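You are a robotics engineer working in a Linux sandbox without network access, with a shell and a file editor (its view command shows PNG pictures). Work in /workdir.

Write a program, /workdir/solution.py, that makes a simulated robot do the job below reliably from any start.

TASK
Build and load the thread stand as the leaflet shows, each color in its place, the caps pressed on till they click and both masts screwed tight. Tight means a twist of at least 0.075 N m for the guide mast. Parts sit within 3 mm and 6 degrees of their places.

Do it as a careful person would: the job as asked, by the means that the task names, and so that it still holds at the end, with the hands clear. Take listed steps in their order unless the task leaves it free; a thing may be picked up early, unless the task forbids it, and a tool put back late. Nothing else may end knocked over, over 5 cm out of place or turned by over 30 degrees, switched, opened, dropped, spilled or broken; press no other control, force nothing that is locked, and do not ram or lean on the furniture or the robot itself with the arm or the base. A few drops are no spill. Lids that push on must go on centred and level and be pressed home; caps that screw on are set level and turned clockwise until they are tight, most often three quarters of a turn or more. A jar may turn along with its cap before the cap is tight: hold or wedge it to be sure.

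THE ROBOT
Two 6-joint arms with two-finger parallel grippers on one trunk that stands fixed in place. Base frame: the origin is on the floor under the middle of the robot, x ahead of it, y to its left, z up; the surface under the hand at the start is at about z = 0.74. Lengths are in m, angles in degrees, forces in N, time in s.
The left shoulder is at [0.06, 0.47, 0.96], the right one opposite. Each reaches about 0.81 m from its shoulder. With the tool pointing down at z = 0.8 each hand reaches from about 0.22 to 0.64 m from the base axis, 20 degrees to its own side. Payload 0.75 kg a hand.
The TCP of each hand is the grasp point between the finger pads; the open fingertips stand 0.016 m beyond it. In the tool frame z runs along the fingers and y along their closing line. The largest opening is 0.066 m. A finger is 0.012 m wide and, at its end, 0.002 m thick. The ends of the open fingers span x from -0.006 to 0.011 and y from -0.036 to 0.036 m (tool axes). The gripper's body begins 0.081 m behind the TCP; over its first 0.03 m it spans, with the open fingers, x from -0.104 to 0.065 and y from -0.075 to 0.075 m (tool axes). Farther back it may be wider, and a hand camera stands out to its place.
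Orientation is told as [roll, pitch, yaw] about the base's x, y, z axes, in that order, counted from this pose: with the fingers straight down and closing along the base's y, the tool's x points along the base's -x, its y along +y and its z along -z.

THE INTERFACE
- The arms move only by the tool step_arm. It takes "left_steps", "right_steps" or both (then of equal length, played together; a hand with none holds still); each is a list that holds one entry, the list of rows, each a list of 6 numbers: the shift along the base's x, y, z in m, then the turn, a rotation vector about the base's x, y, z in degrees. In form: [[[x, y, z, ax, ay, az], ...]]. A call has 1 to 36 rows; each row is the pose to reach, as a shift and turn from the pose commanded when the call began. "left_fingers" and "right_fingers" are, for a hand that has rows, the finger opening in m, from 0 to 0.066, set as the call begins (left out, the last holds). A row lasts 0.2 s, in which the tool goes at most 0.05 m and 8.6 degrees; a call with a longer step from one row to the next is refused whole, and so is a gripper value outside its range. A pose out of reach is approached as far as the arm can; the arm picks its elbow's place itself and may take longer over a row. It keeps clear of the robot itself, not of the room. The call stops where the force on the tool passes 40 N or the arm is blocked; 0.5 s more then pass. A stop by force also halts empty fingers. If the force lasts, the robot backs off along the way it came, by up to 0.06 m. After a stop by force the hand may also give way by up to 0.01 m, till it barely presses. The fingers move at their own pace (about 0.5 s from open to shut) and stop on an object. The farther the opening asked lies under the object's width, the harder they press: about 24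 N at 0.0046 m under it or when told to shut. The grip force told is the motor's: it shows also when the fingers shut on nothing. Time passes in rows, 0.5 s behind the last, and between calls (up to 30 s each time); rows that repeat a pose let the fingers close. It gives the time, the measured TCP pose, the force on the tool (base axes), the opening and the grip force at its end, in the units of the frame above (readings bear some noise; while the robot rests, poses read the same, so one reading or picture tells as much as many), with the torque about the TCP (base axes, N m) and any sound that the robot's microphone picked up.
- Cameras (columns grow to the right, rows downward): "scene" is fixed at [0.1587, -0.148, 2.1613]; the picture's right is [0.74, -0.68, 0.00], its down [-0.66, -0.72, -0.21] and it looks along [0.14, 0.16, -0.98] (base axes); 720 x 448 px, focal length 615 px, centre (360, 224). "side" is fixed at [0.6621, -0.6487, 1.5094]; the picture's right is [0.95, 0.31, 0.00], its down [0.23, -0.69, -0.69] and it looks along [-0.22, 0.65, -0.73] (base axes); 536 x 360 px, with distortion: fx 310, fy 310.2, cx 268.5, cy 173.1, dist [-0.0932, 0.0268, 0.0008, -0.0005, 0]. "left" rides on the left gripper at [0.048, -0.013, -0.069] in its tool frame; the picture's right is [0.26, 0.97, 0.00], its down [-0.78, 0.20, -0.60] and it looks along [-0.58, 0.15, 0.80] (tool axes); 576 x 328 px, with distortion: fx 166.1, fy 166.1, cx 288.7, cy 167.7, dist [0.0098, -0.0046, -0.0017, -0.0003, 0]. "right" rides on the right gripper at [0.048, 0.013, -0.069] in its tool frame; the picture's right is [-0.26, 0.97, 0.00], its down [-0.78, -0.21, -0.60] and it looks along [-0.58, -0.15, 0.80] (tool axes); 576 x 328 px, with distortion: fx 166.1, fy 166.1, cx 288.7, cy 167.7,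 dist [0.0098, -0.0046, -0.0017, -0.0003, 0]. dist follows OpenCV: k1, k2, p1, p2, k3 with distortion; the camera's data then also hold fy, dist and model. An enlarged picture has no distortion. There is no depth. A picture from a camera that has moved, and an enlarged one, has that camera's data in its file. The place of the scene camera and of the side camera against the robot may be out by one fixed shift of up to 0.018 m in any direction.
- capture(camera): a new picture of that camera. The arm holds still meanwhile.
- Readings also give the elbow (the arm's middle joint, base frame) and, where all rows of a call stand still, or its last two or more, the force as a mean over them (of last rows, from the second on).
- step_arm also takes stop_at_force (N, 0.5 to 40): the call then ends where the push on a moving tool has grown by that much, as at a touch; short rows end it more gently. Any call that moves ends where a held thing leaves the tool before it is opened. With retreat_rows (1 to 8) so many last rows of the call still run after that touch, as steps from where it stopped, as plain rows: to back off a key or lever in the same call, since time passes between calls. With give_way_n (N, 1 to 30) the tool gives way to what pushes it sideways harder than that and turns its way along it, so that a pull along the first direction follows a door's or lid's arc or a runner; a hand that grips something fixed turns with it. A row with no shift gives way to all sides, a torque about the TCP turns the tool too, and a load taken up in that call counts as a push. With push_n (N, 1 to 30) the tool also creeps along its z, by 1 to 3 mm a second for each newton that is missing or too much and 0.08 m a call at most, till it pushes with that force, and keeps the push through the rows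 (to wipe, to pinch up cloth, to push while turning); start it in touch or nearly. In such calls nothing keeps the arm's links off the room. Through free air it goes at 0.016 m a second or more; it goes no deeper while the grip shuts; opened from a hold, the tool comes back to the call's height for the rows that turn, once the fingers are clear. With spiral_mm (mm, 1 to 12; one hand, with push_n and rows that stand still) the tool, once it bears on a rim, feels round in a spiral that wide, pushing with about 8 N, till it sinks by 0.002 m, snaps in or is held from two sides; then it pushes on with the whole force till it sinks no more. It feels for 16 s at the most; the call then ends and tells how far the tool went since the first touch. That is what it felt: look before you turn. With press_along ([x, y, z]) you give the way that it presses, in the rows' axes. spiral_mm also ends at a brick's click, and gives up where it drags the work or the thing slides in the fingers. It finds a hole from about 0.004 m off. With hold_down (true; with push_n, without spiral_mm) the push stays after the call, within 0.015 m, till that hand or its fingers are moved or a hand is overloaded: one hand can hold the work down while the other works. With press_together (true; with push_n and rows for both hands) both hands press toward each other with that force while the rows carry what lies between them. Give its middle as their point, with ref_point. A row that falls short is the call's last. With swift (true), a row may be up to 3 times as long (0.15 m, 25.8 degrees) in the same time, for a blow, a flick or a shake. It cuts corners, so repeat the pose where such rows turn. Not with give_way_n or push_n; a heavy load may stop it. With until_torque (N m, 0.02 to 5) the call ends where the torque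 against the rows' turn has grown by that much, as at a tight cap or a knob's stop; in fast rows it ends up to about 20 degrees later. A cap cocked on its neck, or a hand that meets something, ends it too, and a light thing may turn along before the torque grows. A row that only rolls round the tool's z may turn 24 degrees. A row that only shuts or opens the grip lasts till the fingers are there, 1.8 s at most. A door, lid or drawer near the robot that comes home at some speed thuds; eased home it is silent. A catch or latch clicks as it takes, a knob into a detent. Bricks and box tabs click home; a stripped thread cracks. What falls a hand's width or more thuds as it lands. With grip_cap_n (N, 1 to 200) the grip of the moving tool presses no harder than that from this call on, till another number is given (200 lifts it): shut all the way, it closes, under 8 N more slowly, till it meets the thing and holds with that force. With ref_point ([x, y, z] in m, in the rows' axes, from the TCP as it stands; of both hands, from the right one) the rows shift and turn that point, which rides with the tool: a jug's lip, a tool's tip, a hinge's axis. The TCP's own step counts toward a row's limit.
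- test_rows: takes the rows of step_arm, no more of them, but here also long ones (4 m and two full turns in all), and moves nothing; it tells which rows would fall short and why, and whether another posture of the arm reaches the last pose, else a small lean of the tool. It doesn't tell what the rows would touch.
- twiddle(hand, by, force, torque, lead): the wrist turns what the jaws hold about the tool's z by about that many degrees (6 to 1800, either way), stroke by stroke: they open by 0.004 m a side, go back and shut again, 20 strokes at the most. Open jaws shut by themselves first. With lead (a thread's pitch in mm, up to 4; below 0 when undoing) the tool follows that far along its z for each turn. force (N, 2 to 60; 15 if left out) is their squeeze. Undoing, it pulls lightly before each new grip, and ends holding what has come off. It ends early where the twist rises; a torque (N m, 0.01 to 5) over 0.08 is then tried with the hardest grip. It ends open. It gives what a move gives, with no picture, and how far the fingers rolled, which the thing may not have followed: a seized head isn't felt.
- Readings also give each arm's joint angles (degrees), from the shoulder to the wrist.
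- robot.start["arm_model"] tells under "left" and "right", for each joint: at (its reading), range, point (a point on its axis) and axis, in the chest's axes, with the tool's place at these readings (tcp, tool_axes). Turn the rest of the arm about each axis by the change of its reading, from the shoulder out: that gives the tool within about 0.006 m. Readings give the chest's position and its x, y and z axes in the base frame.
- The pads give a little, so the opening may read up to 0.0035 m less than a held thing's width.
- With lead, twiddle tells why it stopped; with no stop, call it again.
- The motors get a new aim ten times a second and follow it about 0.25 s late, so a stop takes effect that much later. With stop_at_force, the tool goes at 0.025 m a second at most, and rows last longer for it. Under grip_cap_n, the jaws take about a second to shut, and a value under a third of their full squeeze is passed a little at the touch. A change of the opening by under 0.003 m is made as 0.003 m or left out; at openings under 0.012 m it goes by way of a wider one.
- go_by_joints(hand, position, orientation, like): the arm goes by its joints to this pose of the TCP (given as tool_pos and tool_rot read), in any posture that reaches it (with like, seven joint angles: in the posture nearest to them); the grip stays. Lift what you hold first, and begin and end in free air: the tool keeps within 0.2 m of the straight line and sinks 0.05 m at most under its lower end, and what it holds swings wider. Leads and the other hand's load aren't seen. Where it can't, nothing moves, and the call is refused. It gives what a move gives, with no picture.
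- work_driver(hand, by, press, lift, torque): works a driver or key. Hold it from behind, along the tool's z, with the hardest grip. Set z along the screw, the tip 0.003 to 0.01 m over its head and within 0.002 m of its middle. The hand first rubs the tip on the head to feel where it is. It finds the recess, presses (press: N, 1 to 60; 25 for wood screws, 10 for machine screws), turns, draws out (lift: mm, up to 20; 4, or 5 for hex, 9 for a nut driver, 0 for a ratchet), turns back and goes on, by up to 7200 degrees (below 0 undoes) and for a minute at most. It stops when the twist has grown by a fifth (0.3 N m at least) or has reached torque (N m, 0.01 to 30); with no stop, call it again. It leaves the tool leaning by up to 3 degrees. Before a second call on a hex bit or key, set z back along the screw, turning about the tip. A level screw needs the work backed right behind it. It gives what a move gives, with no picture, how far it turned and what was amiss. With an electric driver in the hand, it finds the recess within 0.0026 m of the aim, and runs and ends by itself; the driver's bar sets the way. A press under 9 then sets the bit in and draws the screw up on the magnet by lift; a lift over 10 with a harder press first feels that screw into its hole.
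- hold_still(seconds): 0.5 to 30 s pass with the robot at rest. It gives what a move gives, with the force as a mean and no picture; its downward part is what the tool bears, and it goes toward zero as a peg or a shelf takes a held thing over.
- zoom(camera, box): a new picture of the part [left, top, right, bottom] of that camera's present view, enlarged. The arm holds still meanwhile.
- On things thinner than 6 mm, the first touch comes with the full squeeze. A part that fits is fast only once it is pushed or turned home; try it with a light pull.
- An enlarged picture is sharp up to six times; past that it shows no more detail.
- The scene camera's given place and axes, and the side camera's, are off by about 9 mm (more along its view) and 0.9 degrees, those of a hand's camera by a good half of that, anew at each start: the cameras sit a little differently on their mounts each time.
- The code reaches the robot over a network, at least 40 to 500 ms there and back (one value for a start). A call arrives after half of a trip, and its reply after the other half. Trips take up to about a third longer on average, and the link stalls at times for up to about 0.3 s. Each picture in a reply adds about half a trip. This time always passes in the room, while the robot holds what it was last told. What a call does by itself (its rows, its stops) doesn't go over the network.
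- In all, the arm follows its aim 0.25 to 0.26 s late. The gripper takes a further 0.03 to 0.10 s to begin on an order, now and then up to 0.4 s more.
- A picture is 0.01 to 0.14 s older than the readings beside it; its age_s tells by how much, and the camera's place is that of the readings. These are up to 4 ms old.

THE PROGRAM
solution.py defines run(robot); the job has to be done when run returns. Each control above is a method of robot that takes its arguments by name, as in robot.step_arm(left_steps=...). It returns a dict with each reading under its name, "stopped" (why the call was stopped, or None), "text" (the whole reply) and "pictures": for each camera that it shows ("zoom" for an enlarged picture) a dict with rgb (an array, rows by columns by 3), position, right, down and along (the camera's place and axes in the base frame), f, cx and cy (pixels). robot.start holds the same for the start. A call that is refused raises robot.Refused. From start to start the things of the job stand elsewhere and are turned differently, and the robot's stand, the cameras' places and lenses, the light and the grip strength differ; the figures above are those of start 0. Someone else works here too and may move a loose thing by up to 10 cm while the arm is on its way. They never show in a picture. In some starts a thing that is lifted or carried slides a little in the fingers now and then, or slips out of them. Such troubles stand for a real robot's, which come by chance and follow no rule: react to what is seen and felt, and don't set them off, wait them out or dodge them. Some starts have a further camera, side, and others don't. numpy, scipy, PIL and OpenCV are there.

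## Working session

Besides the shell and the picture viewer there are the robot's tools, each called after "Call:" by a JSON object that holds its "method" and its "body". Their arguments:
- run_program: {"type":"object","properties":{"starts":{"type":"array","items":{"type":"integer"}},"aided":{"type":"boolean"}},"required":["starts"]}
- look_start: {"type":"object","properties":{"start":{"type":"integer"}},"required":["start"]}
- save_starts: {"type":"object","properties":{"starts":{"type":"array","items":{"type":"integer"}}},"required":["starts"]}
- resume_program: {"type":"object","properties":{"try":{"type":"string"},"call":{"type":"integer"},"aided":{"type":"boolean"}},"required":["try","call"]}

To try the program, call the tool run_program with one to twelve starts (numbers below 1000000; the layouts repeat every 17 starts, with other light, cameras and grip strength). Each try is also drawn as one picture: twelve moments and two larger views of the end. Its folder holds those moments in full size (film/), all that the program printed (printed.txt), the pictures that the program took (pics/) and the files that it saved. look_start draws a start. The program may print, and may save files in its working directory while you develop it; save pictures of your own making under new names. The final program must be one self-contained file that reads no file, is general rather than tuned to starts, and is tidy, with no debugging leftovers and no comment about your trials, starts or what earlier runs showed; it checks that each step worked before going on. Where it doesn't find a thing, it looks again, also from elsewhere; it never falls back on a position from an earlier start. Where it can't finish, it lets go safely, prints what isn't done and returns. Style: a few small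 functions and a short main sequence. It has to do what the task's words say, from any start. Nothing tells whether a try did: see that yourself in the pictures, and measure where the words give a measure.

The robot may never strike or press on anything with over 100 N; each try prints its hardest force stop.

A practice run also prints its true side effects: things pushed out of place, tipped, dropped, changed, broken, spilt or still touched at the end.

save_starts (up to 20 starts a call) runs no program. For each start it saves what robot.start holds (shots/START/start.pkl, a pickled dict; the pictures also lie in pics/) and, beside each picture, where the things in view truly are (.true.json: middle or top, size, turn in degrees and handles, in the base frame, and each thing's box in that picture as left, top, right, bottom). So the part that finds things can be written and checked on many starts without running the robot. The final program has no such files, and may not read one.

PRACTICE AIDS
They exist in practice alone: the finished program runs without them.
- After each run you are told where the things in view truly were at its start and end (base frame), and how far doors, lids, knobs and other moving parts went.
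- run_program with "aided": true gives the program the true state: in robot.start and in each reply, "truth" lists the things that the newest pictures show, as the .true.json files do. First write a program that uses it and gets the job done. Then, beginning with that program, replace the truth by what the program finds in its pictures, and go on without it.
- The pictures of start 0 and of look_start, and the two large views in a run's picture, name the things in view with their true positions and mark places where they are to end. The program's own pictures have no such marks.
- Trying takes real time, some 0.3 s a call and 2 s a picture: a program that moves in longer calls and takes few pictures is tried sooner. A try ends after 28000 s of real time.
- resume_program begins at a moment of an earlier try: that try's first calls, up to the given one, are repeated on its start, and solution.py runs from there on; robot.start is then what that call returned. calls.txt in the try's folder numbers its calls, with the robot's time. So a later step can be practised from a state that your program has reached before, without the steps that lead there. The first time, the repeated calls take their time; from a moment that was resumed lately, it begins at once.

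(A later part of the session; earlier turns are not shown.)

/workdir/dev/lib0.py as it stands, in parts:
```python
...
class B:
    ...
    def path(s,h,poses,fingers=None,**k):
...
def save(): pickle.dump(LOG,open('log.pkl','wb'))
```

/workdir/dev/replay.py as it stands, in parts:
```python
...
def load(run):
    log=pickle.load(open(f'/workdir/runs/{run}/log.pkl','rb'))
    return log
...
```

```bash
cd /workdir; cat src/75_handle.py src/77_fasten.py src/80_job.py
```

```text
# ---------------------------------------------------------------- taking and putting

WIGGLE = [(2 + 0.3 * n, 0.2 * MM * n * np.cos(1.4 * n), 0.2 * MM * n * np.sin(1.4 * n)) for n in range(10)]


def holds(rig, hand, thing):
    return 0.6 < (rig.world.width[hand] / MM + 1.3) / measures(thing.kind, rig.world.is_lying(thing))[1] < 1.35


def opening_for(world, thing):
    return measures(thing.kind, world.is_lying(thing))[2] * MM


def grasp(rig, hand, thing):
    """Shuts the fingers on the thing, which squares it between them."""
    world = rig.world
    rig.fingers(hand, 0)
    trace('grip', thing, '%.1f' % (world.width[hand] / MM))  # DEV
    if not holds(rig, hand, thing):
        rig.fingers(hand, opening_for(world, thing))
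        raise Failed(f'the fingers missed the {thing}')
    thing.home = world.own(thing), thing.carrier
    world.hand_over(thing, hand)
    tool, free = world.tool(hand), 2 if thing.kind in ROUND else 1
    if world.is_lying(thing):
        world.loosen(thing, swung(world, thing, 3 * DEG, 1 * MM))
    squaring = np.array([0.5 * MM, 4 * MM, 0.5 * MM, 8 * DEG, 0.7 * DEG, 8 * DEG])
    world.loosen(thing, world.doubt(thing, squaring, put(tool, PAD), tool))
    point = put(inv(world.own(thing)), PAD) * (np.arange(3) >= free)
    world.insist(lambda x: np.r_[put(world.own(thing, x), point)[1], world.own(thing, x)[1, free:3]], [thing],
                 [0.3 * MM] + [1 * DEG] * (3 - free))


def take(rig, thing, hold):
    """Comes down on the thing, looking as it goes, and grips it."""
    world, hand = rig.world, hold.hand
    relative = inv(world.pose(thing)) @ hold.tools[0]
    above = points_of(world, thing)[:, 2].max() + 25 * MM - hold.tools[0][2, 3]
    reach(rig, hand, hold.tools[0], max(HOVER, above), opening_for(world, thing))
    for height in (15 * MM, 0):
        if look(rig, hand, [thing])[0] is False:
            raise Failed(f'the {thing} is not where it was')
        glide(rig, hand, raised(world.pose(thing) @ relative, height))
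    trace('at', fmt(untwist(inv(world.pose(thing) @ relative) @ world.tool(hand))[:3] / MM))  # DEV
    grasp(rig, hand, thing)
    thing.fitting = hold.fitting


def offset(world, thing, site):
    """Where the thing is against its seat."""
    return world.pose(thing)[:3, 3] - site.pose(world)[:3, 3]


def gap(world, thing, site):
    """How high the thing is over its seat; the guide, at its higher end."""
    return offset(world, thing, site)[2] + (thing.kind == 'guide') * abs(world.pose(thing)[2, 1]) * MAST_STUDS[0][1] * MM


def is_engaged(world, thing, site):
    return thing.carrier is site.host and norm(offset(world, thing, site)[:2]) < 3 * MM


def sits(world, thing, site):
    return is_engaged(world, thing, site) and gap(world, thing, site) < 3 * MM


def sight(rig, hand, thing, site, swing=0):
    """Looks at the whole base, then closely at the thing, its site and what is there; tells if all is as expected."""
    world, host = rig.world, site.host
    if not host:
        return look(rig, hand, [thing], swing=swing)[0] is not False
    base = host.carrier or host
    if thing.kind == 'guide':
        looks = [look(rig, camera, [base, *world.all('mast'), thing], swing=swing) for camera in (hand, 'scene')]
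        return any(found[0] and found[-1] for found in looks)
    stack = [host] + [t for t in world.things if t.carrier is host and t.done] if host.carrier else []
    around = site.pose(world, site.depth)[:3, 3] + 30 * MM * np.r_[np.eye(3)[:2], -np.eye(3)]
    whole = look(rig, hand, [base])
    close = np.vstack([points_of(world, thing), around])
    *below, found = whole + look(rig, hand, [base, *stack, thing], close, still=base, swing=swing)
    return found is not False and (any(below) or False not in below)


def press(rig, hand, thing, centred, pushes, done):
    """Presses the held thing straight down, push after push, till done().

    A push is a force and a shift from the tool pose centred. Each joint is bent as far as that force would bend it,
    and what drifts all the same is taken back.
    """
    world, bias, held = rig.world, 0, rig.world.own(thing)[:3, 3]
    for force, *shift in takewhile(lambda _: not done(), pushes):
        q = world.joints(hand, frame([*shift, world.pose(thing)[2, 3] - put(centred, held)[2]]) @ centred, world.q[hand])
        slopes = jacobian(lambda q: put(forward(hand, q), held), q)[1]
        bias += 0.6 * (q - world.q[hand])
        rig.drive(hand, [q + bias - force * slopes[2] / STIFFNESS], touching=True, pace=0.2)
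        trace('press', '%.1f' % force, rig.sounds, fmt((world.pose(thing)[:3, 3] - put(centred, held)) / MM), fmt(rig.reading[hand + '_ft_force']))  # DEV


def lower(rig, thing, hold, site):
    """Carries the thing to its site and lets it down into it; anew, and then a little aside, if it stands on the rim."""
    world, hand = rig.world, hold.hand
    turned = frame(R=(inv(site.pose(world)) @ hold.tools[-1] @ world.own(thing))[:3, :3])
    aim = lambda height, aside=np.zeros(3): frame(aside) @ site.pose(world, height) @ turned @ inv(world.own(thing))
    reach(rig, hand, aim(site.depth), HOVER - 5 * MM)
    if not sight(rig, hand, thing, site) and site.host:
        raise Failed(f'the {thing} or its place is not where it was')
    inside = lambda: gap(world, thing, site) < (max(site.depth - 4 * MM, site.short + 2 * MM) if site.host else 8 * MM)
    stroke = (12 if thing.kind == 'guide' else 8) * MM
    for aside in np.outer([0, 0, 1.5, -1.5, 3, -3], about(2, yaw_of(aim(0)))[:, 0] * MM):
        for height in (10 * MM, 7 * MM, 4 * MM):
            glide(rig, hand, aim(site.depth + height, aside))
            sight(rig, hand, thing, site)
            trace('over', fmt(offset(world, thing, site) / MM))  # DEV
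            if norm((offset(world, thing, site) - aside)[:2]) < (1.5 * MM if site.host else 5 * MM):
                break
        glide(rig, hand, aim(max(site.depth - stroke, site.short - 2 * MM), aside), touching=True, pace=0.2)
        trace('read', fmt(offset(world, thing, site) / MM), fmt(rig.reading[hand + '_ft_force']))  # DEV
        stuck = not inside()
        if stuck:
            press(rig, hand, thing, aim(site.depth, aside), WIGGLE, inside)
            world.loosen(thing, swung(world, thing, 3 * DEG))
        sight(rig, hand, thing, site, swing=15 * stuck)
        trace('seen', fmt(offset(world, thing, site) / MM), 'entry %.0f' % (site.depth / MM))  # DEV
        if inside():
            break
        glide(rig, hand, aim(site.depth + 20 * MM))
    else:
        raise Failed(f'the {thing} does not go in')
    if gap(world, thing, site) > site.short + 1.5 * MM:
        glide(rig, hand, aim(site.short - 2 * MM, aside), touching=True, pace=0.2)
        trace('down', fmt(offset(world, thing, site) / MM), fmt(rig.reading[hand + '_ft_force']))  # DEV


def let_go(rig, hand, thing, site):
    """Opens the fingers, draws back and sees that the thing sits in its site."""
    world = rig.world
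    world.hand_over(thing, site.host)
    rig.fingers(hand, np.clip(world.width[hand] + 12 * MM, opening_for(world, thing), OPEN))
    if site.host:
        world.reset(thing, frame(np.r_[site.xy, 0] * MM + site.seat * UP, about(2, yaw_of(thing.pose))), site.host)
    elif site.is_tipped():
        world.reset(thing, site.settled(world))
        world.loosen(thing, world.doubt(thing, spread(10, 0, 0)))
    else:
        thing.pose = raised(thing.pose, -offset(world, thing, site)[2])
    play = spread(0.3, 0.4, 1 if 'pin' in thing.kind else 0.4) if site.host else spread(1.5, 1, 1)
    world.loosen(thing, world.doubt(thing, play))
    rise(rig, hand, 30 * MM)
    seen = sight(rig, hand, thing, site)
    trace('left', thing, fmt(offset(world, thing, site) / MM), 'tilt', fmt(world.pose(thing)[:2, 2] / DEG))  # DEV
    if not seen or (site.host and not sits(world, thing, site)):
        raise Failed(f'the {thing} does not sit in its place')



# ---------------------------------------------------------------- pressing and screwing

TIGHT, TURNS, SWING = 0.1, 6, 70 * DEG


def swing_round(rig, hand, mast, goal, **options):
    """Swings the tool round the mast toward this heading from the arm's bearing; gives the angle that it managed."""
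    world, things = rig.world, obstacles(rig.world, mast)
    axis, start, path = frame(world.pose(mast)[:3, 3]), world.tool(hand), [world.q[hand]]
    room = lambda q: min(1, joint_room(q) / (4 * DEG),
                         clearance(arm_points(world, hand, q, world.hand_shape(hand).points), things) / (8 * MM))
    angle = (bearing(hand, axis[:3, 3]) + goal - yaw_of(start) + np.pi) % (2 * np.pi) - np.pi
    steps = 1 + int(abs(angle) / (7.5 * DEG))
    for share in np.arange(1, steps + 1) / steps:
        q = world.joints(hand, axis @ frame(R=about(2, share * angle)) @ inv(axis) @ start, path[-1])
        if room(q) < room(path[-1]) or abs(q - path[-1]).max() > 25 * DEG:
            break
        path.append(q)
    rig.drive(hand, path, **options)
    return abs(angle) * (len(path) - 1) / steps


def regrip(rig, hand, mast, site, tilt, heading, shut=True):
    """Lets go of the mast, swings to the heading, centres the fingers on it and shuts them."""
    world, (height, _, opening) = rig.world, GRIPS['mast']
    rig.fingers(hand, opening * MM)
    swing_round(rig, hand, mast, heading)
    world.loosen(mast, world.doubt(mast, spread(0.1, 0.5, 0.3)))
    world.loosen(site.host, world.doubt(site.host, spread(1.5, 0, 0, 0.5), world.pose(mast)[:3, 3]))
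    if not look(rig, hand, [mast, site.host], points_of(world, mast), 25 * MM, still=site.host)[0]:
        raise Failed('the mast is not on its stud')
    glide(rig, hand, frame(site.pose(world)[:3, 3]) @ grip_pose([0, 0, height], leaning(yaw_of(world.tool(hand)), tilt)))
    if shut:
        rig.fingers(hand, 0)
        if not holds(rig, hand, mast):
            raise Failed('the fingers missed the mast')


def twists(rig, hand, mast, site, tilt, shut):
    """The twists that the wrist feels on a short way clockwise round the mast."""
    regrip(rig, hand, mast, site, tilt, 20 * DEG, shut)
    for heading in np.arange(13, -16, -7) * DEG:
        swing_round(rig, hand, mast, heading, touching=shut)
        yield rig.reading[hand + '_torque'][2]


def screw(rig, hand, mast, site):
    """Turns the mast down its thread, and on till the fingers slip on it at a twist that is felt to be enough."""
    world = rig.world
    world.hand_over(mast, site.host)
    tilt = np.arccos(-world.tool(hand)[2, 2])
    turned = swing_round(rig, hand, mast, -SWING, touching=True)
    for _ in range(40):
        regrip(rig, hand, mast, site, tilt, SWING)
        turned += swing_round(rig, hand, mast, -SWING, touching=True)
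        trace('stroke', '%.0f' % (turned / DEG), 'gap', fmt(offset(world, mast, site) / MM), 'base', fmt(world.pose(site.host)[:2, 3] / MM))  # DEV
        if turned > TURNS * 2 * np.pi:
            gripping, free = [list(twists(rig, hand, mast, site, tilt, shut)) for shut in (True, False)]
            trace('twists', gripping, free, rig.reading['clock'])  # DEV
            if max(gripping) - np.mean(free) > TIGHT:
                return
    raise Failed('the mast does not get tight')


def click_on(rig, hand, cap, site):
    """Presses the cap harder and harder till it clicks."""
    world = rig.world
    centred = frame(-offset(world, cap, site) * [1, 1, 0]) @ world.tool(hand)
    press(rig, hand, cap, centred, [(force, 0, 0) for force in np.arange(4, 32, 1.5)],
          lambda: 'snap' in rig.sounds or norm(rig.reading[hand + '_ft_force']) > 36)
    rig.drive(hand, [world.q[hand]])
    world.hand_over(cap, site.host)
    if 'snap' not in rig.sounds:
        raise Failed('the cap does not click')



# ---------------------------------------------------------------- the job

def fell_into_place(rig, thing, site):
    """Whether a dropped thing went into its site, or back to where it came from; if not, it is lost."""
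    world, last = rig.world, rig.world.pose(thing)
    for pose, carrier in ((inv(world.pose(site.host)) @ site.pose(world), site.host), thing.home):
        if carrier and norm((world.pose(carrier) @ pose - last)[:2, 3]) < 0.08:
            world.reset(thing, pose, carrier)
            world.loosen(thing, world.doubt(thing, spread(0.5, 3, 1.5)))
            if visit(rig, thing):
                return True
    world.reset(thing, last)
    world.lose(thing)
    return False


def here(world, thing):
    return Site(None, world.pose(thing)[:2, 3] / MM, 0, 0)


def set_down(rig, thing):
    """Puts a held thing down at the nearest free stop."""
    planner, near = Planner(rig.world, thing), here(rig.world, thing)
    for stop in chain(planner.stops(near, False), planner.stops(near, True)):
        for hold in planner.putting(planner.starts(), stop):
            lower(rig, thing, hold, stop)
            return let_go(rig, hold.hand, thing, stop)


def recover(rig, thing, site):
    """Finds out where things are, and opens the empty hands. What can't be made out in a hand is put down first."""
    world, opening = rig.world, GRIPS[thing.kind][2] * MM
    if thing.carrier in SIDE and rig.fingers(thing.carrier, 0) > 3 * MM:
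        world.loosen(thing, 9 * slips(world, thing))
        if look(rig, thing.carrier, [thing], swing=60)[0] is False:
            set_down(rig, thing)
    elif thing.carrier in SIDE and fell_into_place(rig, thing, site):
        return
    for hand in SIDE:
        if thing.carrier != hand and world.width[hand] < opening - 3 * MM:
            rig.fingers(hand, opening)
    survey(rig)
    locate(rig, thing.carrier if thing.carrier in world.all('block') else world.all('base')[0])
    if thing.carrier not in SIDE:
        locate(rig, thing)
    if thing.colour and not thing.carrier:
        tell_colours(rig, thing.kind)
    if not Planner(world, thing).starts():
        make_room(rig, thing)


def advance(rig, thing, site, fasten):
    """Takes the thing up, or puts it in its site or at a stop on the way there. Tells whether it is done."""
    world = rig.world
    if site.host and sits(world, thing, site) and not fasten:
        return True
    engaged = fasten and is_engaged(world, thing, site)
    hold, goal = Planner(world, thing).next_leg(site, engaged)
    trace('== leg', thing, hold.hand, 'cost %.1f' % hold.cost, 'goal' if goal is site else 'stop', 'held' if thing.carrier in SIDE else '', 't%.0f' % rig.reading['clock'])  # DEV
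    if thing.carrier in SIDE:
        lower(rig, thing, hold, goal)
    else:
        take(rig, thing, hold)
        if not engaged:
            rise(rig, hold.hand, 35 * MM)
            look(rig, hold.hand, [thing])
            return False
    if fasten and goal is site:
        fasten(rig, hold.hand, thing, site)
    let_go(rig, hold.hand, thing, goal)
    return goal is site


def bring(rig, thing, site, fasten=None):
    """Gets the thing into its site, and tries again in another way after a mishap."""
    rig.sounds, mishaps, lately = '', 0, False
    for _ in range(20):
        try:
            if lately:
                recover(rig, thing, site)
            lately = False
            if advance(rig, thing, site, fasten):
                return
        except Failed as trouble:
            thing.failures += [rig.world.tool(hand) for hand in SIDE]
            mishaps, lately = mishaps + 1, True
            if mishaps > 6:
                raise
            print(f'Trying again, as {trouble}.')
    raise Failed(f'the {thing} does not get to its place')


def lay_aside(rig, planner, ends, near):
    """Brings the planner's thing to a stop near a site, from which one of the holds ends can take it on."""
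    world, thing = rig.world, planner.thing
    stops = planner.stops(near, world.is_lying(thing))
    legs = list(planner.detours(Planner(world, thing).starts(), ends, stops, np.inf))
    if legs:
        bring(rig, thing, min(legs, key=lambda leg: leg[0])[2])


def make_room(rig, thing):
    """Lays aside the nearest loose part, if that may be what keeps the hands from the thing."""
    world, pose = rig.world, rig.world.pose(thing)
    gaps = {t: thing.shape.distance(put(inv(pose), points_of(world, t))).min() for t in world.things
            if t.kind in GRIPS and not t.carrier and t is not thing}
    if gaps and min(gaps.values()) < 0.08:
        other, radius = min(gaps, key=gaps.get), thing.shape.radius / MM + 50
        room = Shape(Lathe([(radius, -30), (radius, 60)])), frame(put(pose, thing.shape.middle))
        ends = grips(other.kind, world.is_lying(other))
        lay_aside(rig, Planner(world, other, [room]), ends, here(world, other))


def clear_way(rig, guide, site):
    """Lays the guide down elsewhere if the masts would bar the way to it."""
    world, every = rig.world, grips('guide', False)
    masts = [(Shape(Lathe([(15, 0), (15, 180)])), Site(site.host, xy, 0, BASE_TOP).pose(world)) for xy in MAST_STUDS]
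    later = Planner(world, guide, masts)
    if not later.easiest(every, world.pose(guide)):
        lay_aside(rig, later, later.ends(site), site)


def prepare(rig):
    """Finds all things, learns the arms' errors and tells the colours."""
    world = rig.world
    for kind, sought in SOUGHT.items():
        for colour in HUES.get(kind, [None] * sought.count):
            world.add(kind, frame([0.5, 0, -9])).colour = colour
    survey(rig)
    search(rig, world.all('base')[0])
    for hand in ('right', 'left'):
        calibrate(rig, hand)
    for thing in world.things:
        if thing.kind in ('base', 'block', 'mast') or (world.is_lost(thing) and thing.kind != 'leaflet'):
            locate(rig, thing)
    world.add('rests', world.pose(world.all('guide')[0]))
    for kind, holes in BLOCK_HOLES.items():
        for xy in holes:
            pin = world.add(kind, frame(np.r_[xy, 6] * MM), world.all('block')[0])
            world.loosen(pin, world.doubt(pin, spread(1, 0.5, 2)))
    for kind in HUES:
        tell_colours(rig, kind)


def fill(rig, kind, sites, colours=None, fasten=None):
    """Brings a thing of the kind to each site, beginning with the site that is farthest from where they lie."""
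    world, placed = rig.world, {}
    if colours:
        tell_colours(rig, kind)
    middle = np.mean([world.pose(t)[:2, 3] for t in world.all(kind)], 0)
    for i in np.argsort([-norm(site.pose(world)[:2, 3] - middle) for site in sites]):
        choice = [t for t in world.all(kind) if not t.done and (not colours or t.colour == colours[i])]
        placed[i] = min(choice, key=lambda t: norm(offset(world, t, sites[i])))
        bring(rig, placed[i], sites[i], fasten)
        placed[i].done = True
    return [placed[i] for i in range(len(sites))]


def build(rig):
    base = rig.world.all('base')[0]
    pins = fill(rig, 'cone pin', [Site(base, xy, BASE_TOP, PIN_FOOT) for xy in CONE_HOLES])
    fill(rig, 'seat', [Site(pin, (0, 0), 90, BASE_TOP - PIN_FOOT) for pin in pins])
    fill(rig, 'cone', [Site(pin, (0, 0), 90, 17.5) for pin in pins], ('red', 'yellow', 'blue'))
    pins = fill(rig, 'spool pin', [Site(base, xy, BASE_TOP, PIN_FOOT) for xy in SPOOL_HOLES])
    fill(rig, 'reel', [Site(pin, (0, 0), 76, BASE_TOP - PIN_FOOT) for pin in pins], ('green', 'pink'))
    fill(rig, 'cap', [Site(pin, (0, 0), 76, 65, 3) for pin in pins], fasten=click_on)
    fill(rig, 'bobbin', [Site(base, BOBBIN_STUD, 39.5, BASE_TOP, 8)])
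    checkpoint(rig, 'masts')  # DEV
    top = Site(base, (35, 0), 196, 182)
    clear_way(rig, rig.world.all('guide')[0], top)
    fill(rig, 'mast', [Site(base, xy, 35, BASE_TOP, 5) for xy in MAST_STUDS], fasten=screw)
    checkpoint(rig, 'guide')  # DEV
    fill(rig, 'guide', [top])


def inspect(rig):
    """Sees from above that the uppermost parts are all still in their places."""
    world = rig.world
    for hand in SIDE:
        park(rig, hand)
    things = [t for t in world.things if t.kind in ('base', 'cone', 'cap', 'bobbin', 'guide')]
    gone = [t for t, found in zip(things, look(rig, 'scene', things)) if found is False]
    for thing in gone:
        thing.done = False
    if gone:
        raise Failed('not all has stayed in its place')


def withdraw(rig):
    """Empties the hands and draws them back."""
    for thing in rig.world.things:
        if thing.carrier in SIDE:
            with suppress(Failed):
                set_down(rig, thing)
    for hand in SIDE:
        with suppress(Failed):
            park(rig, hand)


def run(robot):
    rig = Rig(robot)
    try:
        prepare(rig)
        build(rig)
        inspect(rig)
    except Failed as trouble:
        undone = [str(t) for t in rig.world.things if t.kind in GRIPS and not t.done]
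        print(f'Giving up, as {trouble}. Not in place: {", ".join(undone)}.')
    withdraw(rig)
```

```bash
cd /workdir; cat src/66_survey.py src/20_parts.py; head -c 900 runs/056_start193/calls.txt; wc -l runs/056_start193/calls.txt runs/056_start199/calls.txt
```

```text
# ---------------------------------------------------------------- finding things from above

CELL, CELLS, CORNER = 2 * MM, (380, 720), np.array([0.2, -0.72])
# For each kind, in the order in which they are sought: how many lie on the table, how their colour stands out,
# and the least score that counts as finding one.
Sought = namedtuple('Sought', 'count cue least')
SOUGHT = {'base': Sought(1, 'large', 0.92), 'leaflet': Sought(1, 'large', 0.9), 'guide': Sought(1, 'pale', 1.05),
          'block': Sought(1, None, 0.8), 'cap': Sought(2, 'orange', 1.0), 'cone': Sought(3, 'odd', 0.92),
          'seat': Sought(3, 'pale', 0.95), 'reel': Sought(2, 'pale', 0.95), 'mast': Sought(2, 'pale', 0.84),
          'bobbin': Sought(1, 'pale', 1.0), 'cone pin': Sought(0, 'new', 0.85), 'spool pin': Sought(0, 'new', 0.85)}
# A place that a search turns up: its score, the merit of the outline there, its middle in the camera's frame, and
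# what is needed to fit it once more.
Finding = namedtuple('Finding', 'score merit middle pose near view')


def mosaic(rig, camera):
    """A camera's whole view at three times its resolution."""
    lens = rig.lens[camera]
    whole = {key: 3 * lens[key] for key in ('f', 'cx', 'cy')}
    height, width = lens['rgb'].shape[:2]
    rgb = np.zeros((3 * height, 3 * width, 3), np.uint8)
    for i, j in np.ndindex(3, 3):
        corners = [max(i * width // 3 - 2, 0), max(j * height // 3 - 2, 0),
                   min((i + 1) * width // 3 + 2, width), min((j + 1) * height // 3 + 2, height)]
        tile = rig.robot.zoom(camera=camera, box=corners)['pictures']['zoom']
        k = whole['f'] / tile['f']
        M = np.c_[k * np.eye(2), [whole[c] - 0.5 - k * (tile[c] - 0.5) for c in ('cx', 'cy')]]
        cv2.warpAffine(tile['rgb'], M, rgb.shape[1::-1], rgb, borderMode=cv2.BORDER_TRANSPARENT)
    return view_of(camera, {**whole, 'rgb': rgb})


def resting(kind, known=None):
    """The poses in which a thing may rest on the table, with its middle over the origin.

    One that was known in a pose before may have fallen since, or else has about kept its way.
    """
    shape, floor = SHAPES[kind], TABLE + (kind == 'guide') * REST_TOP * MM / (1 if known is None else 2)
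    span, step = {'leaflet': 40, 'guide': 90}.get(kind, 180) * DEG, 4 * MM / shape.radius
    yaws = np.arange(-span, span, step)
    if kind in ROUND:
        lying = min((about(1, a * DEG) for a in np.arange(90, 135, 0.5)),
                    key=lambda R: R[2] @ shape.middle - (shape.points @ R[2]).min())
        ways = [np.eye(3)] * (kind != 'mast' or known is not None)
        ways += [about(2, yaw) @ lying for yaw in yaws if kind == 'mast' or known is not None]
    elif known is None or kind == 'guide':
        ways = [about(2, yaw) for yaw in yaws]
    else:
        ways = [about(2, yaw_of(known) + yaw) for yaw in yaws if abs(yaw) < 50 * DEG]
    return [frame([*-(R @ shape.middle)[:2], floor - (shape.points @ R[2]).min()], R) for R in ways]


class Scan:
    """Slides the shapes of things over the table, as one view shows it."""

    def __init__(self, view, world):
        self.world = world
        self.view = View(view.camera, cv2.pyrDown(view.rgb), view.f / 2, view.centre / 2)
        hue = np.uint8(np.clip(self.view.hue() * 200 + 128, 1, 255))
        middle = self.sample(hue, TABLE)[75:250, 110:610]
        wood = np.median(middle[middle.all(2)] if middle.any() else np.vstack(hue), 0)
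        around = np.dstack([cv2.medianBlur(h, 61) for h in cv2.split(hue)])
        change = hue - np.float32(around)
        colours = {'large': norm(hue - wood, axis=2), 'odd': norm(change, axis=2), 'orange': change[..., 0]}
        earlier = world.backdrop if view.camera == 'scene' else None
        colours['new'] = colours['odd'] if earlier is None else 2 * norm(self.view.lab - earlier, axis=2) - 8
        self.cues = {name: np.uint8(np.clip(2 * strength, 0, 64)) for name, strength in colours.items()}
        self.cues['pale'] = cv2.subtract(self.cues['odd'], self.cues['orange'])
        self.cues.update({'not ' + name: 64 - self.cues[name] for name in ('large', 'odd', 'new')})
        tensor, axes = edge_tensor(self.view.lab, 1), self.back()[:2, :2]
        for way, a in enumerate(np.arange(12) * np.pi / 12):
            self.cues[way] = np.uint8(np.minimum(across(tensor, np.float32(unit(axes @ [-np.sin(a), np.cos(a)]))), 8) * 8)
        self.free = np.ones(hue.shape[:2], np.uint8)

    def back(self):
        return inv(self.world.camera(self.view.camera))

    def sample(self, image, height):
        """The image as it falls on the grid at this height."""
        K = np.c_[np.eye(3, 2) * self.view.f, np.r_[self.view.centre, 1]]
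        H = K @ self.back()[:3] @ np.c_[[0, CELL, 0, 0], [CELL, 0, 0, 0], np.r_[CORNER, height, 1]]
        before = np.add.outer(np.arange(CELLS[0]) * H[2, 1], np.arange(CELLS[1]) * H[2, 0]) + H[2, 2] > 0
        return (cv2.warpPerspective(image, H, CELLS[::-1], flags=cv2.INTER_NEAREST | cv2.WARP_INVERSE_MAP).T * before.T).T

    def cover(self, shape, pose):
        """Leaves out what a known thing accounts for."""
        for points in shape.surfaces:
            seen = put(self.back() @ pose, points)
            if (seen[:, 2] > 0.01).any():
                hull = cv2.convexHull(self.view.pixels(seen[seen[:, 2] > 0.01]).astype(np.int32))
                cv2.fillConvexPoly(self.free, hull, 0)
                cv2.polylines(self.free, [hull], True, 0, 2)

    def is_free(self, shape, pose):
        uv = self.view.pixels(put(self.back() @ pose, shape.points))
        u, v = uv[self.view.shows(uv)].astype(int).T
        return len(u) > 0 and self.free[v, u].mean() > 0.6

    def table(self):
        """Points of the table's top, well within its edges."""
        wood = cv2.morphologyEx(np.uint8(self.sample(self.cues['not large'], TABLE) > 26), cv2.MORPH_OPEN, np.ones((9, 9)))
        _, labels, stats, _ = cv2.connectedComponentsWithStats(wood)
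        hull = cv2.convexHull(cv2.findNonZero(np.uint8(labels == 1 + stats[1:, 4].argmax())))
        inner = cv2.erode(cv2.fillConvexPoly(0 * wood, hull, 1), np.ones((41, 41)), borderValue=0)
        return np.insert(CORNER + np.argwhere(inner[::20, ::20]) * 20 * CELL, 2, TABLE, 1)

    def candidates(self, kind, rests, count):
        """Merit and pose of the best few places for a thing that lies in one of the poses rests."""
        free = self.free * (SOUGHT[kind].cue != 'new' or cv2.dilate(self.cues['new'], np.ones((3, 3))) > 16)

        @lru_cache(80)
        def layer(cue, height):
            return np.uint16(self.sample(self.cues[cue] * ('not' in str(cue) or free), height))

        (nx, ny), best, which = CELLS, np.zeros(CELLS, np.uint16), np.zeros(CELLS, int)
        for i, rest in enumerate(rests):
            merit, tests = np.zeros_like(best), probes(kind, rest)
            for (x, y, z), cue in tests:
                dx, dy = round(x / CELL), round(y / CELL)
                merit[max(-dx, 0):nx - max(dx, 0), max(-dy, 0):ny - max(dy, 0)] += \
                    layer(cue, round(z / 0.008) * 0.008)[max(dx, 0):nx + min(dx, 0), max(dy, 0):ny + min(dy, 0)]
            np.putmask(which, merit > best, i)
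            np.maximum(best, merit, best)
        peaks = np.argwhere((best == cv2.dilate(best, np.ones((13, 13)))) & (best > 0))
        peaks = peaks[np.argsort(best[tuple(peaks.T)])[::-1][:count]]
        return [(best[i, j] / len(tests) / 64, frame([*CORNER + np.array([i, j]) * CELL, 0]) @ rests[which[i, j]])
                for i, j in peaks]


def probes(kind, rest):
    """Points of a thing in this pose, each with what shows there from above: an edge's way, the thing or the ground."""
    shape, cue = SHAPES[kind], SOUGHT[kind].cue
    some = lambda rows, count: np.random.default_rng(0).choice(rows[rows[:, 2] < TABLE + 0.1], count)
    points, tangents = shape.edges(put(inv(rest), 9 * UP), 3 * MM)
    points, tangents = put(rest, points), tangents @ rest[:3, :3].T
    ways = np.round(np.arctan2(tangents[:, 1], tangents[:, 0]) / np.pi * 12) % 12
    tests = [(p[:3], p[3]) for p in some(np.c_[points, ways], 70)]
    if cue:
        tests += [(p, cue) for p in some(put(rest, shape.points * ([0.6, 0.6, 1] if kind in ROUND else 1)), 40)]
    if kind in ('mast', 'leaflet', 'cone pin', 'spool pin'):
        beside = np.vstack([points + 5 * MM * np.cross(tangents, side * UP) for side in (1, -1)])
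        beside = beside[shape.distance(put(inv(rest), beside)) > 4 * MM]
        tests += [(p, 'not ' + cue.replace('pale', 'odd')) for p in some(beside, 30)]
    return tests


def on_top(world, camera, shape, pose):
    """The pose, lifted along the line of sight if that meets the base or the block before the table."""
    foot = np.r_[put(pose, shape.middle)[:2], TABLE]
    way = world.camera(camera)[:3, 3] - foot
    for below, top in zip(world.all('base') + world.all('block'), (BASE_TOP, BLOCK_TOP)):
        lift = way * (top * MM / way[2])
        if not world.is_lost(below) and (abs(put(inv(world.pose(below)), foot + lift)[:2]) < below.shape.half[:2]).all():
            return frame(lift) @ pose
    return pose


def examine(world, view, kind, pose):
    """The fit near a rough pose, and the covariance that was searched. What has fallen beside a thing may lean on it."""
    shape, C, hiders = SHAPES[kind], inv(world.camera(view.camera)) @ pose, world.hiders(view.camera)
    near, wide = [covariance(deviations, inv(pose) @ frame(put(pose, shape.middle)))
                  for deviations in (spread(3, 20 if kind == 'base' else 3, 1, 1.5), spread(4, 4, 12, 6))]
    level = fit(view, shape, C, near, hiders)
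    if has_fallen(kind, pose) and clearance(put(pose, shape.points) + 10 * MM * UP, obstacles(world)) < 9 * MM:
        leant = fit(view, shape, C, wide, hiders)
        if leant.merit > 1.25 * level.merit:
            return leant, wide
    return level, near


def findings(world, scan, view, kind, rests, count):
    """The best few places for a thing of this kind, each in the pose that fits best there, the surest first."""
    shape, found = SHAPES[kind], []
    for standing in (True, False):
        for merit, pose in scan.candidates(kind, [rest for rest in rests if is_standing(rest) == standing], count):
            pose = on_top(world, view.camera, shape, pose)
            part = view.around(put(scan.back() @ pose, shape.points))
            best, near = examine(world, part, kind, pose)
            middle = put(scan.back() @ pose @ twist(best.x), shape.middle)
            found.append(Finding(merit + best.share / 2, best.merit, middle, pose, near, part))
    level = world.camera(view.camera)[:2, :3]
    rivals = lambda f, g: norm(level @ (f.middle - g.middle)) < 15 * MM and is_standing(f.pose) != is_standing(g.pose)
    found = [f for f in found if all(g.merit < f.merit for g in found if rivals(f, g))]
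    trace('scan', kind, '|' + ','.join('%.0f%s' % (100 * f.score, '' if is_standing(f.pose) or kind == 'mast' else 'L') for f in found))  # DEV
    return sorted(found, key=lambda f: -f.score)


def claim(world, scan, kind, finding):
    """Puts the nearest lost thing of the kind at the finding, unless a known thing accounts for that."""
    shape, first = SHAPES[kind], world.table is None
    shift = put(inv(scan.back()), finding.middle) - put(finding.pose, shape.middle)
    pose = frame(shift * [1, 1, 0]) @ finding.pose
    if world.lost(kind) and scan.is_free(shape, pose):
        thing = min(world.lost(kind), key=lambda t: norm((t.pose - pose)[:2, 3]))
        may_lean = kind in ROUND and 'pin' not in kind and not first
        height, tilt = (8, 6) if may_lean else (5, 2) if kind in ('mast', 'guide') else (0.2, 0.1)
        world.reset(thing, pose)
        world.loosen(thing, world.doubt(thing, spread(100, height, tilt, 20)))
        world.see(finding.view, thing, 0, near=finding.near)
        scan.cover(shape, world.pose(thing))


def sweep(world, view, leniency=0.0):
    """Seeks the lost things in the view, the plainest first."""
    scan, first = Scan(view, world), world.table is None
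    for hand in SIDE:
        scan.cover(world.hand_shape(hand), world.tool(hand))
    for thing in world.things:
        if not world.is_lost(thing) and thing.kind not in ('base', 'block', 'rests'):
            scan.cover(thing.shape, world.pose(thing))
    for margin, (kind, sought) in product((0.24, 0.12, 0), SOUGHT.items()):
        lost = world.lost(kind)
        if lost:
            rests = resting(kind, None if first else lost[0].pose)
            for finding in findings(world, scan, view, kind, rests, 2 * len(lost) + 3):
                if finding.score > sought.least + margin - leniency:
                    claim(world, scan, kind, finding)
    if first:
        world.table, world.backdrop = put(scan.back(), scan.table()), scan.view.lab

# ---------------------------------------------------------------- the parts, each with its origin under its middle

BASE_TOP, BLOCK_TOP, REST_TOP, PIN_FOOT = 21, 24, 12, 7.3
CONE_HOLES = [(35, 70), (35, 0), (35, -70)]
SPOOL_HOLES = [(-35, 70), (-35, -70)]
MAST_STUDS = [(35, 128), (35, -128)]
BOBBIN_STUD = (-35, 0)
BLOCK_HOLES = {'cone pin': [(25, 50), (25, 0), (25, -50)], 'spool pin': [(-25, 25), (-25, -25)]}

SHAPES = {
    'base': Shape(box(-69.8, 69.8, -149.8, 149.8, 1.8, BASE_TOP - 0.2),
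                  *[Lathe([], [(4.2, BASE_TOP, 1.2)], (x, y, 0)) for x, y in CONE_HOLES + SPOOL_HOLES],
                  *[Lathe([(3, 0), (3, 13), (2, 14)], at=(x, y, BASE_TOP)) for x, y in MAST_STUDS],
                  Lathe([(2.8, 0), (2.8, 16), (1.8, 17)], at=(*BOBBIN_STUD, BASE_TOP))),
    'block': Shape(box(-50, 50, -75, 75, 0, BLOCK_TOP),
                   *[Lathe([], [(5.6, BLOCK_TOP, 0)], (x, y, 0)) for holes in BLOCK_HOLES.values() for x, y in holes]),
    'cone pin': Shape(Lathe([(2.8, 0), (4, 1.2), (4, 88.8), (2.8, 90)])),
    'spool pin': Shape(Lathe([(2.8, 0), (4, 1.2), (4, 65), (3, 65), (3, 75), (2, 76)])),
    'seat': Shape(Lathe([(23, 0), (23, 4), (12.5, 4), (8.85, 32)], [(4.25, 32, 0)])),
    'cone': Shape(Lathe([(21.4, 0), (21.6, 3.8), (16.5, 59.6), (13, 65), (8.65, 65), (8.05, 70)], [(5.85, 70, 0)])),
    'reel': Shape(Lathe([(17, 0), (17, 3), (15.7, 3), (15.7, 47), (17, 47), (17, 50)], [(4.3, 50, 1)])),
    'cap': Shape(Lathe([(18, 0), (18, 3), (8.5, 3), (8.5, 15), (7.5, 16)], [(3.2, 16, 0)])),
    'bobbin': Shape(Lathe([(10.4, 0), (10.4, 0.8), (9.3, 0.8), (9.3, 10.9), (10.4, 10.9), (10.4, 11.7)], [(3.1, 11.7, 1)])),
    'mast': Shape(Lathe([(16, 0), (16, 13.4), (7, 18.8), (7, 160), (4, 160), (4, 173), (3, 174)], [(3.3, 0, -1)])),
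    'guide': Shape(box(-11, 11, -142, 142, 0, 8.6), *[Lathe([], [(4.4, 8.6, 0.5)], (0, y, 0)) for _, y in MAST_STUDS],
                   *[Lathe([], [(2.85, 8.6, 0)], (0, y, 0)) for y in (-70, -35, 0, 35, 70)]),
    'rests': Shape(*[box(-30, 30, y - 7, y + 7, -REST_TOP, 0) for y in (95, -95)]),
    'leaflet': Shape(Wedge((0, 8, -215, 215, 0), (150, 158, -215, 215, 265))),
}
ROUND = ('cone pin', 'spool pin', 'seat', 'cone', 'reel', 'cap', 'bobbin', 'mast')
SHINY = ('cone pin', 'spool pin', 'mast')

OPEN = 0.066
PALM = [box(-22, 22, -75, 75, -101, -74), box(-42, 14, -27, 27, -150, -100), box(-30, 30, -40, 40, -215, -140),
        box(-160, -40, -26, 26, -138, -82), box(20, 65, -28, 28, -97, -68)]


def fingers(width, sides=(1, -1)):
    """The solids of the fingers at this opening, in the tool's frame."""
    half = width / MM / 2
    cuts = [(-22, 22, 7.5, 27, -76), (-29, 28, 7, 27, -53), (-23, 26, 5.5, 27, -38), (-2.5, 8.5, 0, 2, 16)]
    return [Wedge(*[(x0, x1, s * (half + y0), s * (half + y1), z) for x0, x1, y0, y1, z in pair])
            for s in sides for pair in zip(cuts, cuts[1:])]


def finger_edges(width):
    """The edges of the fingertips that the hand's own camera sees."""
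    lines = [((-0.9, 0, 16), (8.9, 0, 16)), ((-0.9, 0, 16), (-9.5, 2.4, -8)), ((8.9, 2.1, 16), (13, 10.9, -4))]
    return Wire([[(x, s * (width / MM / 2 + y - 0.12), z) for x, y, z in line] for line in lines for s in (1, -1)])

1 3.4 s step_arm
2 6.8 s step_arm
3 7.0 s zoom
4 7.1 s zoom
5 7.3 s zoom
6 7.5 s zoom
7 7.7 s zoom
8 7.8 s zoom
9 8.0 s zoom
10 8.2 s zoom
11 8.3 s zoom
12 27.7 s step_arm
13 27.8 s zoom
14 28.4 s zoom
15 33.3 s step_arm
16 33.4 s zoom
17 37.6 s step_arm
18 37.7 s zoom
19 41.8 s step_arm
20 45.6 s step_arm
21 45.7 s zoom
22 46.3 s zoom
23 51.4 s step_arm
24 51.5 s zoom
25 55.6 s step_arm
26 55.7 s zoom
27 60.0 s step_arm
28 63.6 s step_arm
29 63.7 s zoom
30 66.8 s step_arm
31 67.0 s zoom
32 70.2 s step_arm
33 70.3 s zoom
34 74.0 s step_arm
35 74.1 s zoom
36 78.6 s step_arm
37 83.6 s step_arm
38 83.7 s zoom
39 87.6 s step_arm
40 87.7 s zoom
41 90.3 s step_arm
42 90.4 s zoom
43 92.4 s step_arm
44 92.6 s zoom
45 97.2 s step_arm
46 99.8 s step_arm
47 100.0 s zoom
48 105.2 s step_arm
49 105.3 s zoom
50 107.3 s step_arm
51 107.4 s zoom
52 108.8 s step_arm
53 110.2 s step_arm
54 112.0 s step_ar 1071 runs/056_start193/calls.txt
  475 runs/056_start199/calls.txt
 1546 total
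```

```bash
cd /workdir; tail -n 150 runs/056_start199/calls.txt | tr '\n' ';' | cut -c1-3500; echo; python - <<'E'
import glob,os
for r in ('199','193'):
    f=sorted(glob.glob(f'runs/056_start{r}/pics/*.png'),key=lambda p:int(os.path.basename(p).split('_')[0]))
    print(r,len(f),[os.path.basename(p) for p in f[-6:]])
    print([os.path.basename(p) for p in glob.glob(f'runs/056_start{r}/*') ])
E
```

```text
326 517.9 s step_arm;327 518.0 s zoom;328 518.4 s zoom;329 520.5 s step_arm;330 520.7 s zoom;331 521.1 s zoom;332 522.8 s step_arm;333 525.1 s step_arm;334 527.2 s step_arm;335 527.4 s zoom;336 527.7 s zoom;337 532.5 s step_arm;338 532.6 s zoom;339 534.7 s step_arm;340 534.9 s zoom;341 536.3 s step_arm;342 537.8 s step_arm;343 539.6 s step_arm;344 539.8 s zoom;345 543.5 s step_arm;346 543.7 s zoom;347 544.2 s zoom;348 546.1 s step_arm;349 546.3 s zoom;350 546.8 s zoom;351 548.7 s step_arm;352 548.9 s zoom;353 549.5 s zoom;354 551.1 s step_arm;355 553.0 s step_arm;356 554.6 s step_arm;357 554.8 s zoom;358 555.3 s zoom;359 560.0 s step_arm;360 562.9 s step_arm;361 563.1 s zoom;362 566.8 s step_arm;363 567.0 s zoom;364 569.8 s step_arm;365 569.9 s zoom;366 572.5 s step_arm;367 578.4 s step_arm;368 578.6 s zoom;369 578.9 s zoom;370 579.1 s zoom;371 579.4 s zoom;372 579.6 s zoom;373 579.9 s zoom;374 580.1 s zoom;375 580.4 s zoom;376 580.7 s zoom;377 587.0 s step_arm;378 587.2 s zoom;379 591.2 s step_arm;380 591.4 s zoom;381 595.2 s step_arm;382 595.4 s zoom;383 599.1 s step_arm;384 599.3 s zoom;385 605.1 s step_arm;386 605.3 s zoom;387 605.5 s zoom;388 605.8 s zoom;389 606.0 s zoom;390 606.3 s zoom;391 606.6 s zoom;392 606.8 s zoom;393 607.1 s zoom;394 607.4 s zoom;395 611.9 s step_arm;396 612.0 s zoom;397 616.0 s step_arm;398 616.2 s zoom;399 619.9 s step_arm;400 620.1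 s zoom;401 624.0 s step_arm;402 624.2 s zoom;403 630.0 s step_arm;404 630.2 s zoom;405 630.5 s zoom;406 630.8 s zoom;407 631.0 s zoom;408 631.3 s zoom;409 631.5 s zoom;410 631.8 s zoom;411 632.1 s zoom;412 632.3 s zoom;413 636.8 s step_arm;414 637.0 s zoom;415 640.8 s step_arm;416 640.9 s zoom;417 644.6 s step_arm;418 644.8 s zoom;419 648.5 s step_arm;420 648.7 s zoom;421 654.5 s step_arm;422 654.7 s zoom;423 655.0 s zoom;424 655.2 s zoom;425 655.5 s zoom;426 655.8 s zoom;427 656.0 s zoom;428 656.3 s zoom;429 656.5 s zoom;430 656.8 s zoom;431 661.3 s step_arm;432 661.4 s zoom;433 664.4 s step_arm;434 664.6 s zoom;435 668.3 s step_arm;436 668.5 s zoom;437 672.2 s step_arm;438 672.3 s zoom;439 678.2 s step_arm;440 678.4 s zoom;441 678.6 s zoom;442 678.9 s zoom;443 679.1 s zoom;444 679.4 s zoom;445 679.7 s zoom;446 679.9 s zoom;447 680.2 s zoom;448 680.4 s zoom;449 685.1 s step_arm;450 685.3 s zoom;451 689.3 s step_arm;452 689.5 s zoom;453 693.4 s step_arm;454 693.5 s zoom;455 697.2 s step_arm;456 697.4 s zoom;457 703.2 s step_arm;458 703.4 s zoom;459 703.6 s zoom;460 703.9 s zoom;461 704.2 s zoom;462 704.4 s zoom;463 704.7 s zoom;464 704.9 s zoom;465 705.2 s zoom;466 705.5 s zoom;467 710.1 s step_arm;468 710.3 s zoom;469 714.3 s step_arm;470 714.5 s zoom;471 718.1 s step_arm;472 718.3 s zoom;473 722.0 s step_arm;474 722.2 s zoom;475 728.0 s step_arm;

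199 256 ['510_zoom.png', '511_zoom.png', '514_zoom.png', '516_zoom.png', '518_zoom.png', '520_zoom.png']
['film', 'calls.txt', 'solution.py', 'printed.txt', 'pics', 'film.png']
193 571 ['1124_zoom.png', '1125_zoom.png', '1126_zoom.png', '1127_zoom.png', '1128_zoom.png', '1130_zoom.png']
['film', 'calls.txt', 'solution.py', 'printed.txt', 'pics', 'film.png']
```

View /workdir/runs/056_start199/film.png

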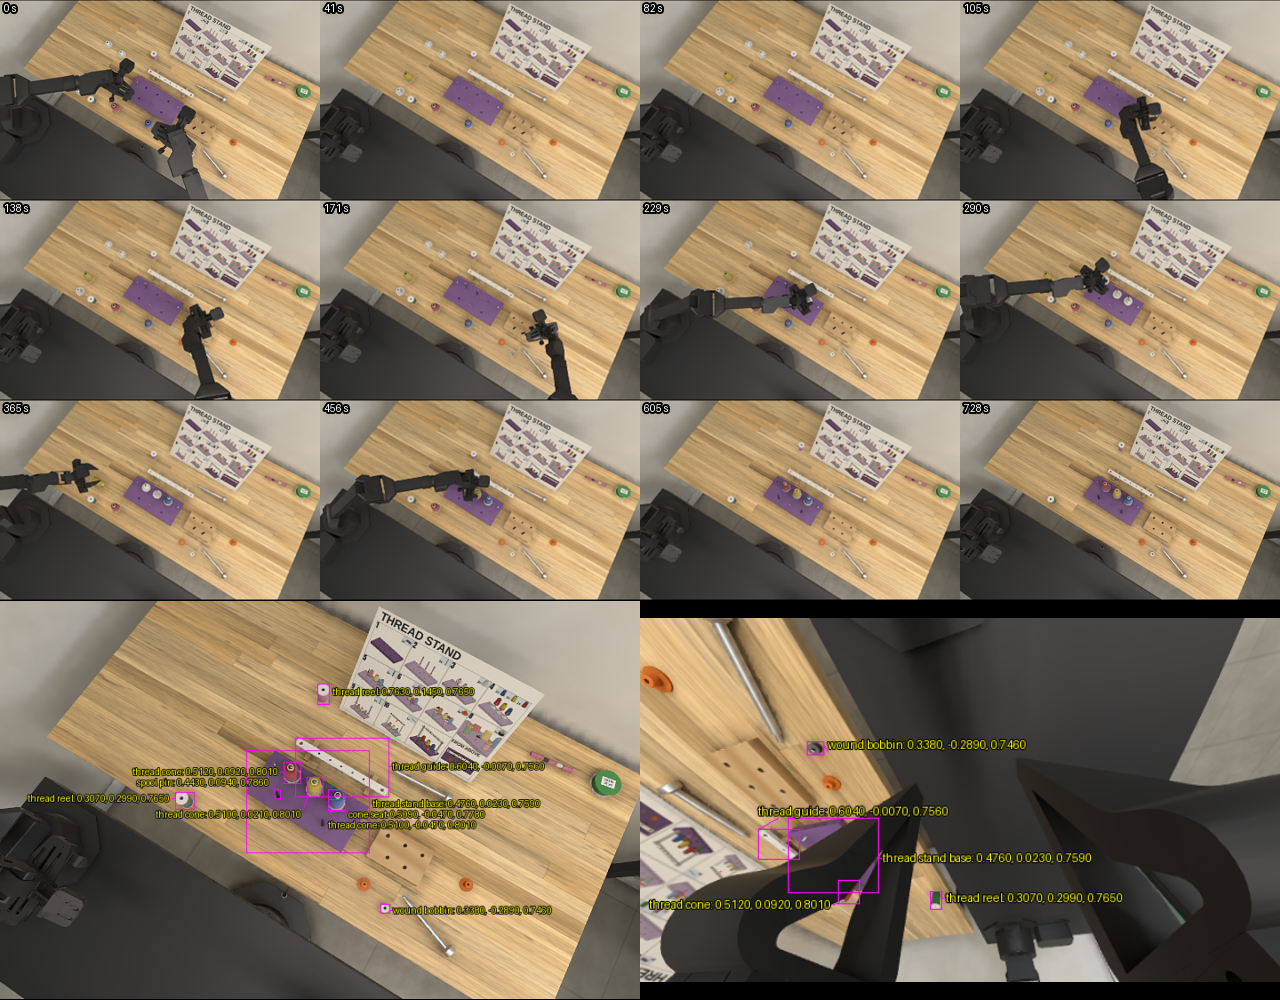

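```bash
cd /workdir; awk '$2>1090 && $2<1400' runs/056_start193/calls.txt | awk '{printf "%s:%s%s ", $1, int($2), substr($4,1,1)}' | cut -c1-3000; echo; python - <<'E'
import glob,os,json
f=sorted(glob.glob('runs/056_start193/pics/*.png'),key=lambda p:int(os.path.basename(p).split('_')[0]))
z=[l.split() for l in open('runs/056_start193/calls.txt') if 'zoom' in l]
print(len(z),len(f), [os.path.basename(p) for p in f[:8]])
j=glob.glob('runs/056_start193/pics/*.json'); print(len(j)); print(open(j[0]).read()[:600])
E
```

```text
699:1090s 700:1095s 701:1096s 702:1100s 703:1100z 704:1101s 705:1102s 706:1104s 707:1105s 708:1107s 709:1108s 710:1109s 711:1111s 712:1113s 713:1113z 714:1114s 715:1116s 716:1117s 717:1118s 718:1119s 719:1121s 720:1122s 721:1124s 722:1124z 723:1125z 724:1130s 725:1133s 726:1134z 727:1135s 728:1135z 729:1137s 730:1138s 731:1140s 732:1141z 733:1145s 734:1146s 735:1147s 736:1150s 737:1150z 738:1150z 739:1150z 740:1150z 741:1151z 742:1151z 743:1151z 744:1151z 745:1151z 746:1160s 747:1161z 748:1163s 749:1163z 750:1173s 751:1173z 752:1175s 753:1175z 754:1177s 755:1178s 756:1180s 757:1186s 758:1186z 759:1187z 760:1187z 761:1187z 762:1187z 763:1187z 764:1187z 765:1188z 766:1188z 767:1192s 768:1192z 769:1195s 770:1195z 771:1199s 772:1199z 773:1205s 774:1205z 775:1210s 776:1210z 777:1210z 778:1211z 779:1211z 780:1211z 781:1211z 782:1211z 783:1211z 784:1212z 785:1220s 786:1220z 787:1221z 788:1221z 789:1221z 790:1221z 791:1221z 792:1221z 793:1222z 794:1222z 795:1231s 796:1231z 797:1231z 798:1231z 799:1231z 800:1232z 801:1232z 802:1232z 803:1232z 804:1232z 805:1240s 806:1241z 807:1241z 808:1241z 809:1241z 810:1241z 811:1241z 812:1242z 813:1242z 814:1242z 815:1250s 816:1253s 817:1253z 818:1253z 819:1253z 820:1254z 821:1254z 822:1254z 823:1254z 824:1254z 825:1255z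 826:1263s 827:1263z 828:1263z 829:1263z 830:1263z 831:1263z 832:1264z 833:1264z 834:1264z 835:1264z 836:1272s 837:1276s 838:1277z 839:1277z 840:1277z 841:1277z 842:1277z 843:1277z 844:1278z 845:1278z 846:1278z 847:1288s 848:1288z 849:1288z 850:1289z 851:1289z 852:1289z 853:1289z 854:1289z 855:1289z 856:1289z 857:1302s 858:1306s 859:1306z 860:1306z 861:1306z 862:1307z 863:1307z 864:1307z 865:1307z 866:1307z 867:1307z 868:1318s 869:1318z 870:1318z 871:1318z 872:1318z 873:1319z 874:1319z 875:1319z 876:1319z 877:1319z 878:1329s 879:1329z 880:1329z 881:1330z 882:1330z 883:1330z 884:1330z 885:1330z 886:1330z 887:1331z 888:1340s 889:1340z 890:1344s 891:1344z 892:1353s 893:1353z 894:1354z 895:1354z 896:1354z 897:1354z 898:1354z 899:1354z 900:1355z 901:1355z 902:1359s 903:1359z 904:1362s 905:1362z 906:1367s 907:1367z 908:1375s 909:1375z 910:1376z 911:1376z 912:1376z 913:1376z 914:1376z 915:1376z 916:1377z 917:1377z 918:1381s 919:1381z 920:1384s 921:1384z 922:1388s 923:1389z 

567 571 ['000_scene.png', '000_left.png', '000_right.png', '000_side.png', '004_zoom.png', '005_zoom.png', '006_zoom.png', '007_zoom.png']
571
{"position": [0.4271, -0.0089, 0.9149], "right": [-0.5875, 0.7999, -0.1221], "down": [0.265, 0.3328, 0.905], "along": [0.7646, 0.4994, -0.4075], "f": 157.8, "cx": 288.1, "cy": 164.9, "age_s": 0.047}
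```

```bash
cd /workdir; python - <<'E'
import glob,os,json
from PIL import Image, ImageDraw
import numpy as np
f=sorted(glob.glob('runs/056_start193/pics/*_zoom.png'),key=lambda p:int(os.path.basename(p).split('_')[0]))
z=[int(l.split()[0]) for l in open('runs/056_start193/calls.txt') if 'zoom' in l]
m=dict(zip(z,f))
W=Image.new('RGB',(4*400,3*230))
for i,c in enumerate([722,723,726,728,732,747,749,751,753,755,768,770]):
    im=Image.open(m[c]).resize((400,230)); j=json.load(open(m[c][:-4]+'.json'))
    ImageDraw.Draw(im).text((3,3),f"{c} {j.get('position')}",fill='yellow'); W.paste(im,(i%4*400,i//4*230))
W.save('/tmp/m.png')
E
```

```text
Traceback (most recent call last):
  File "<stdin>", line 9, in <module>
KeyError: 755
```

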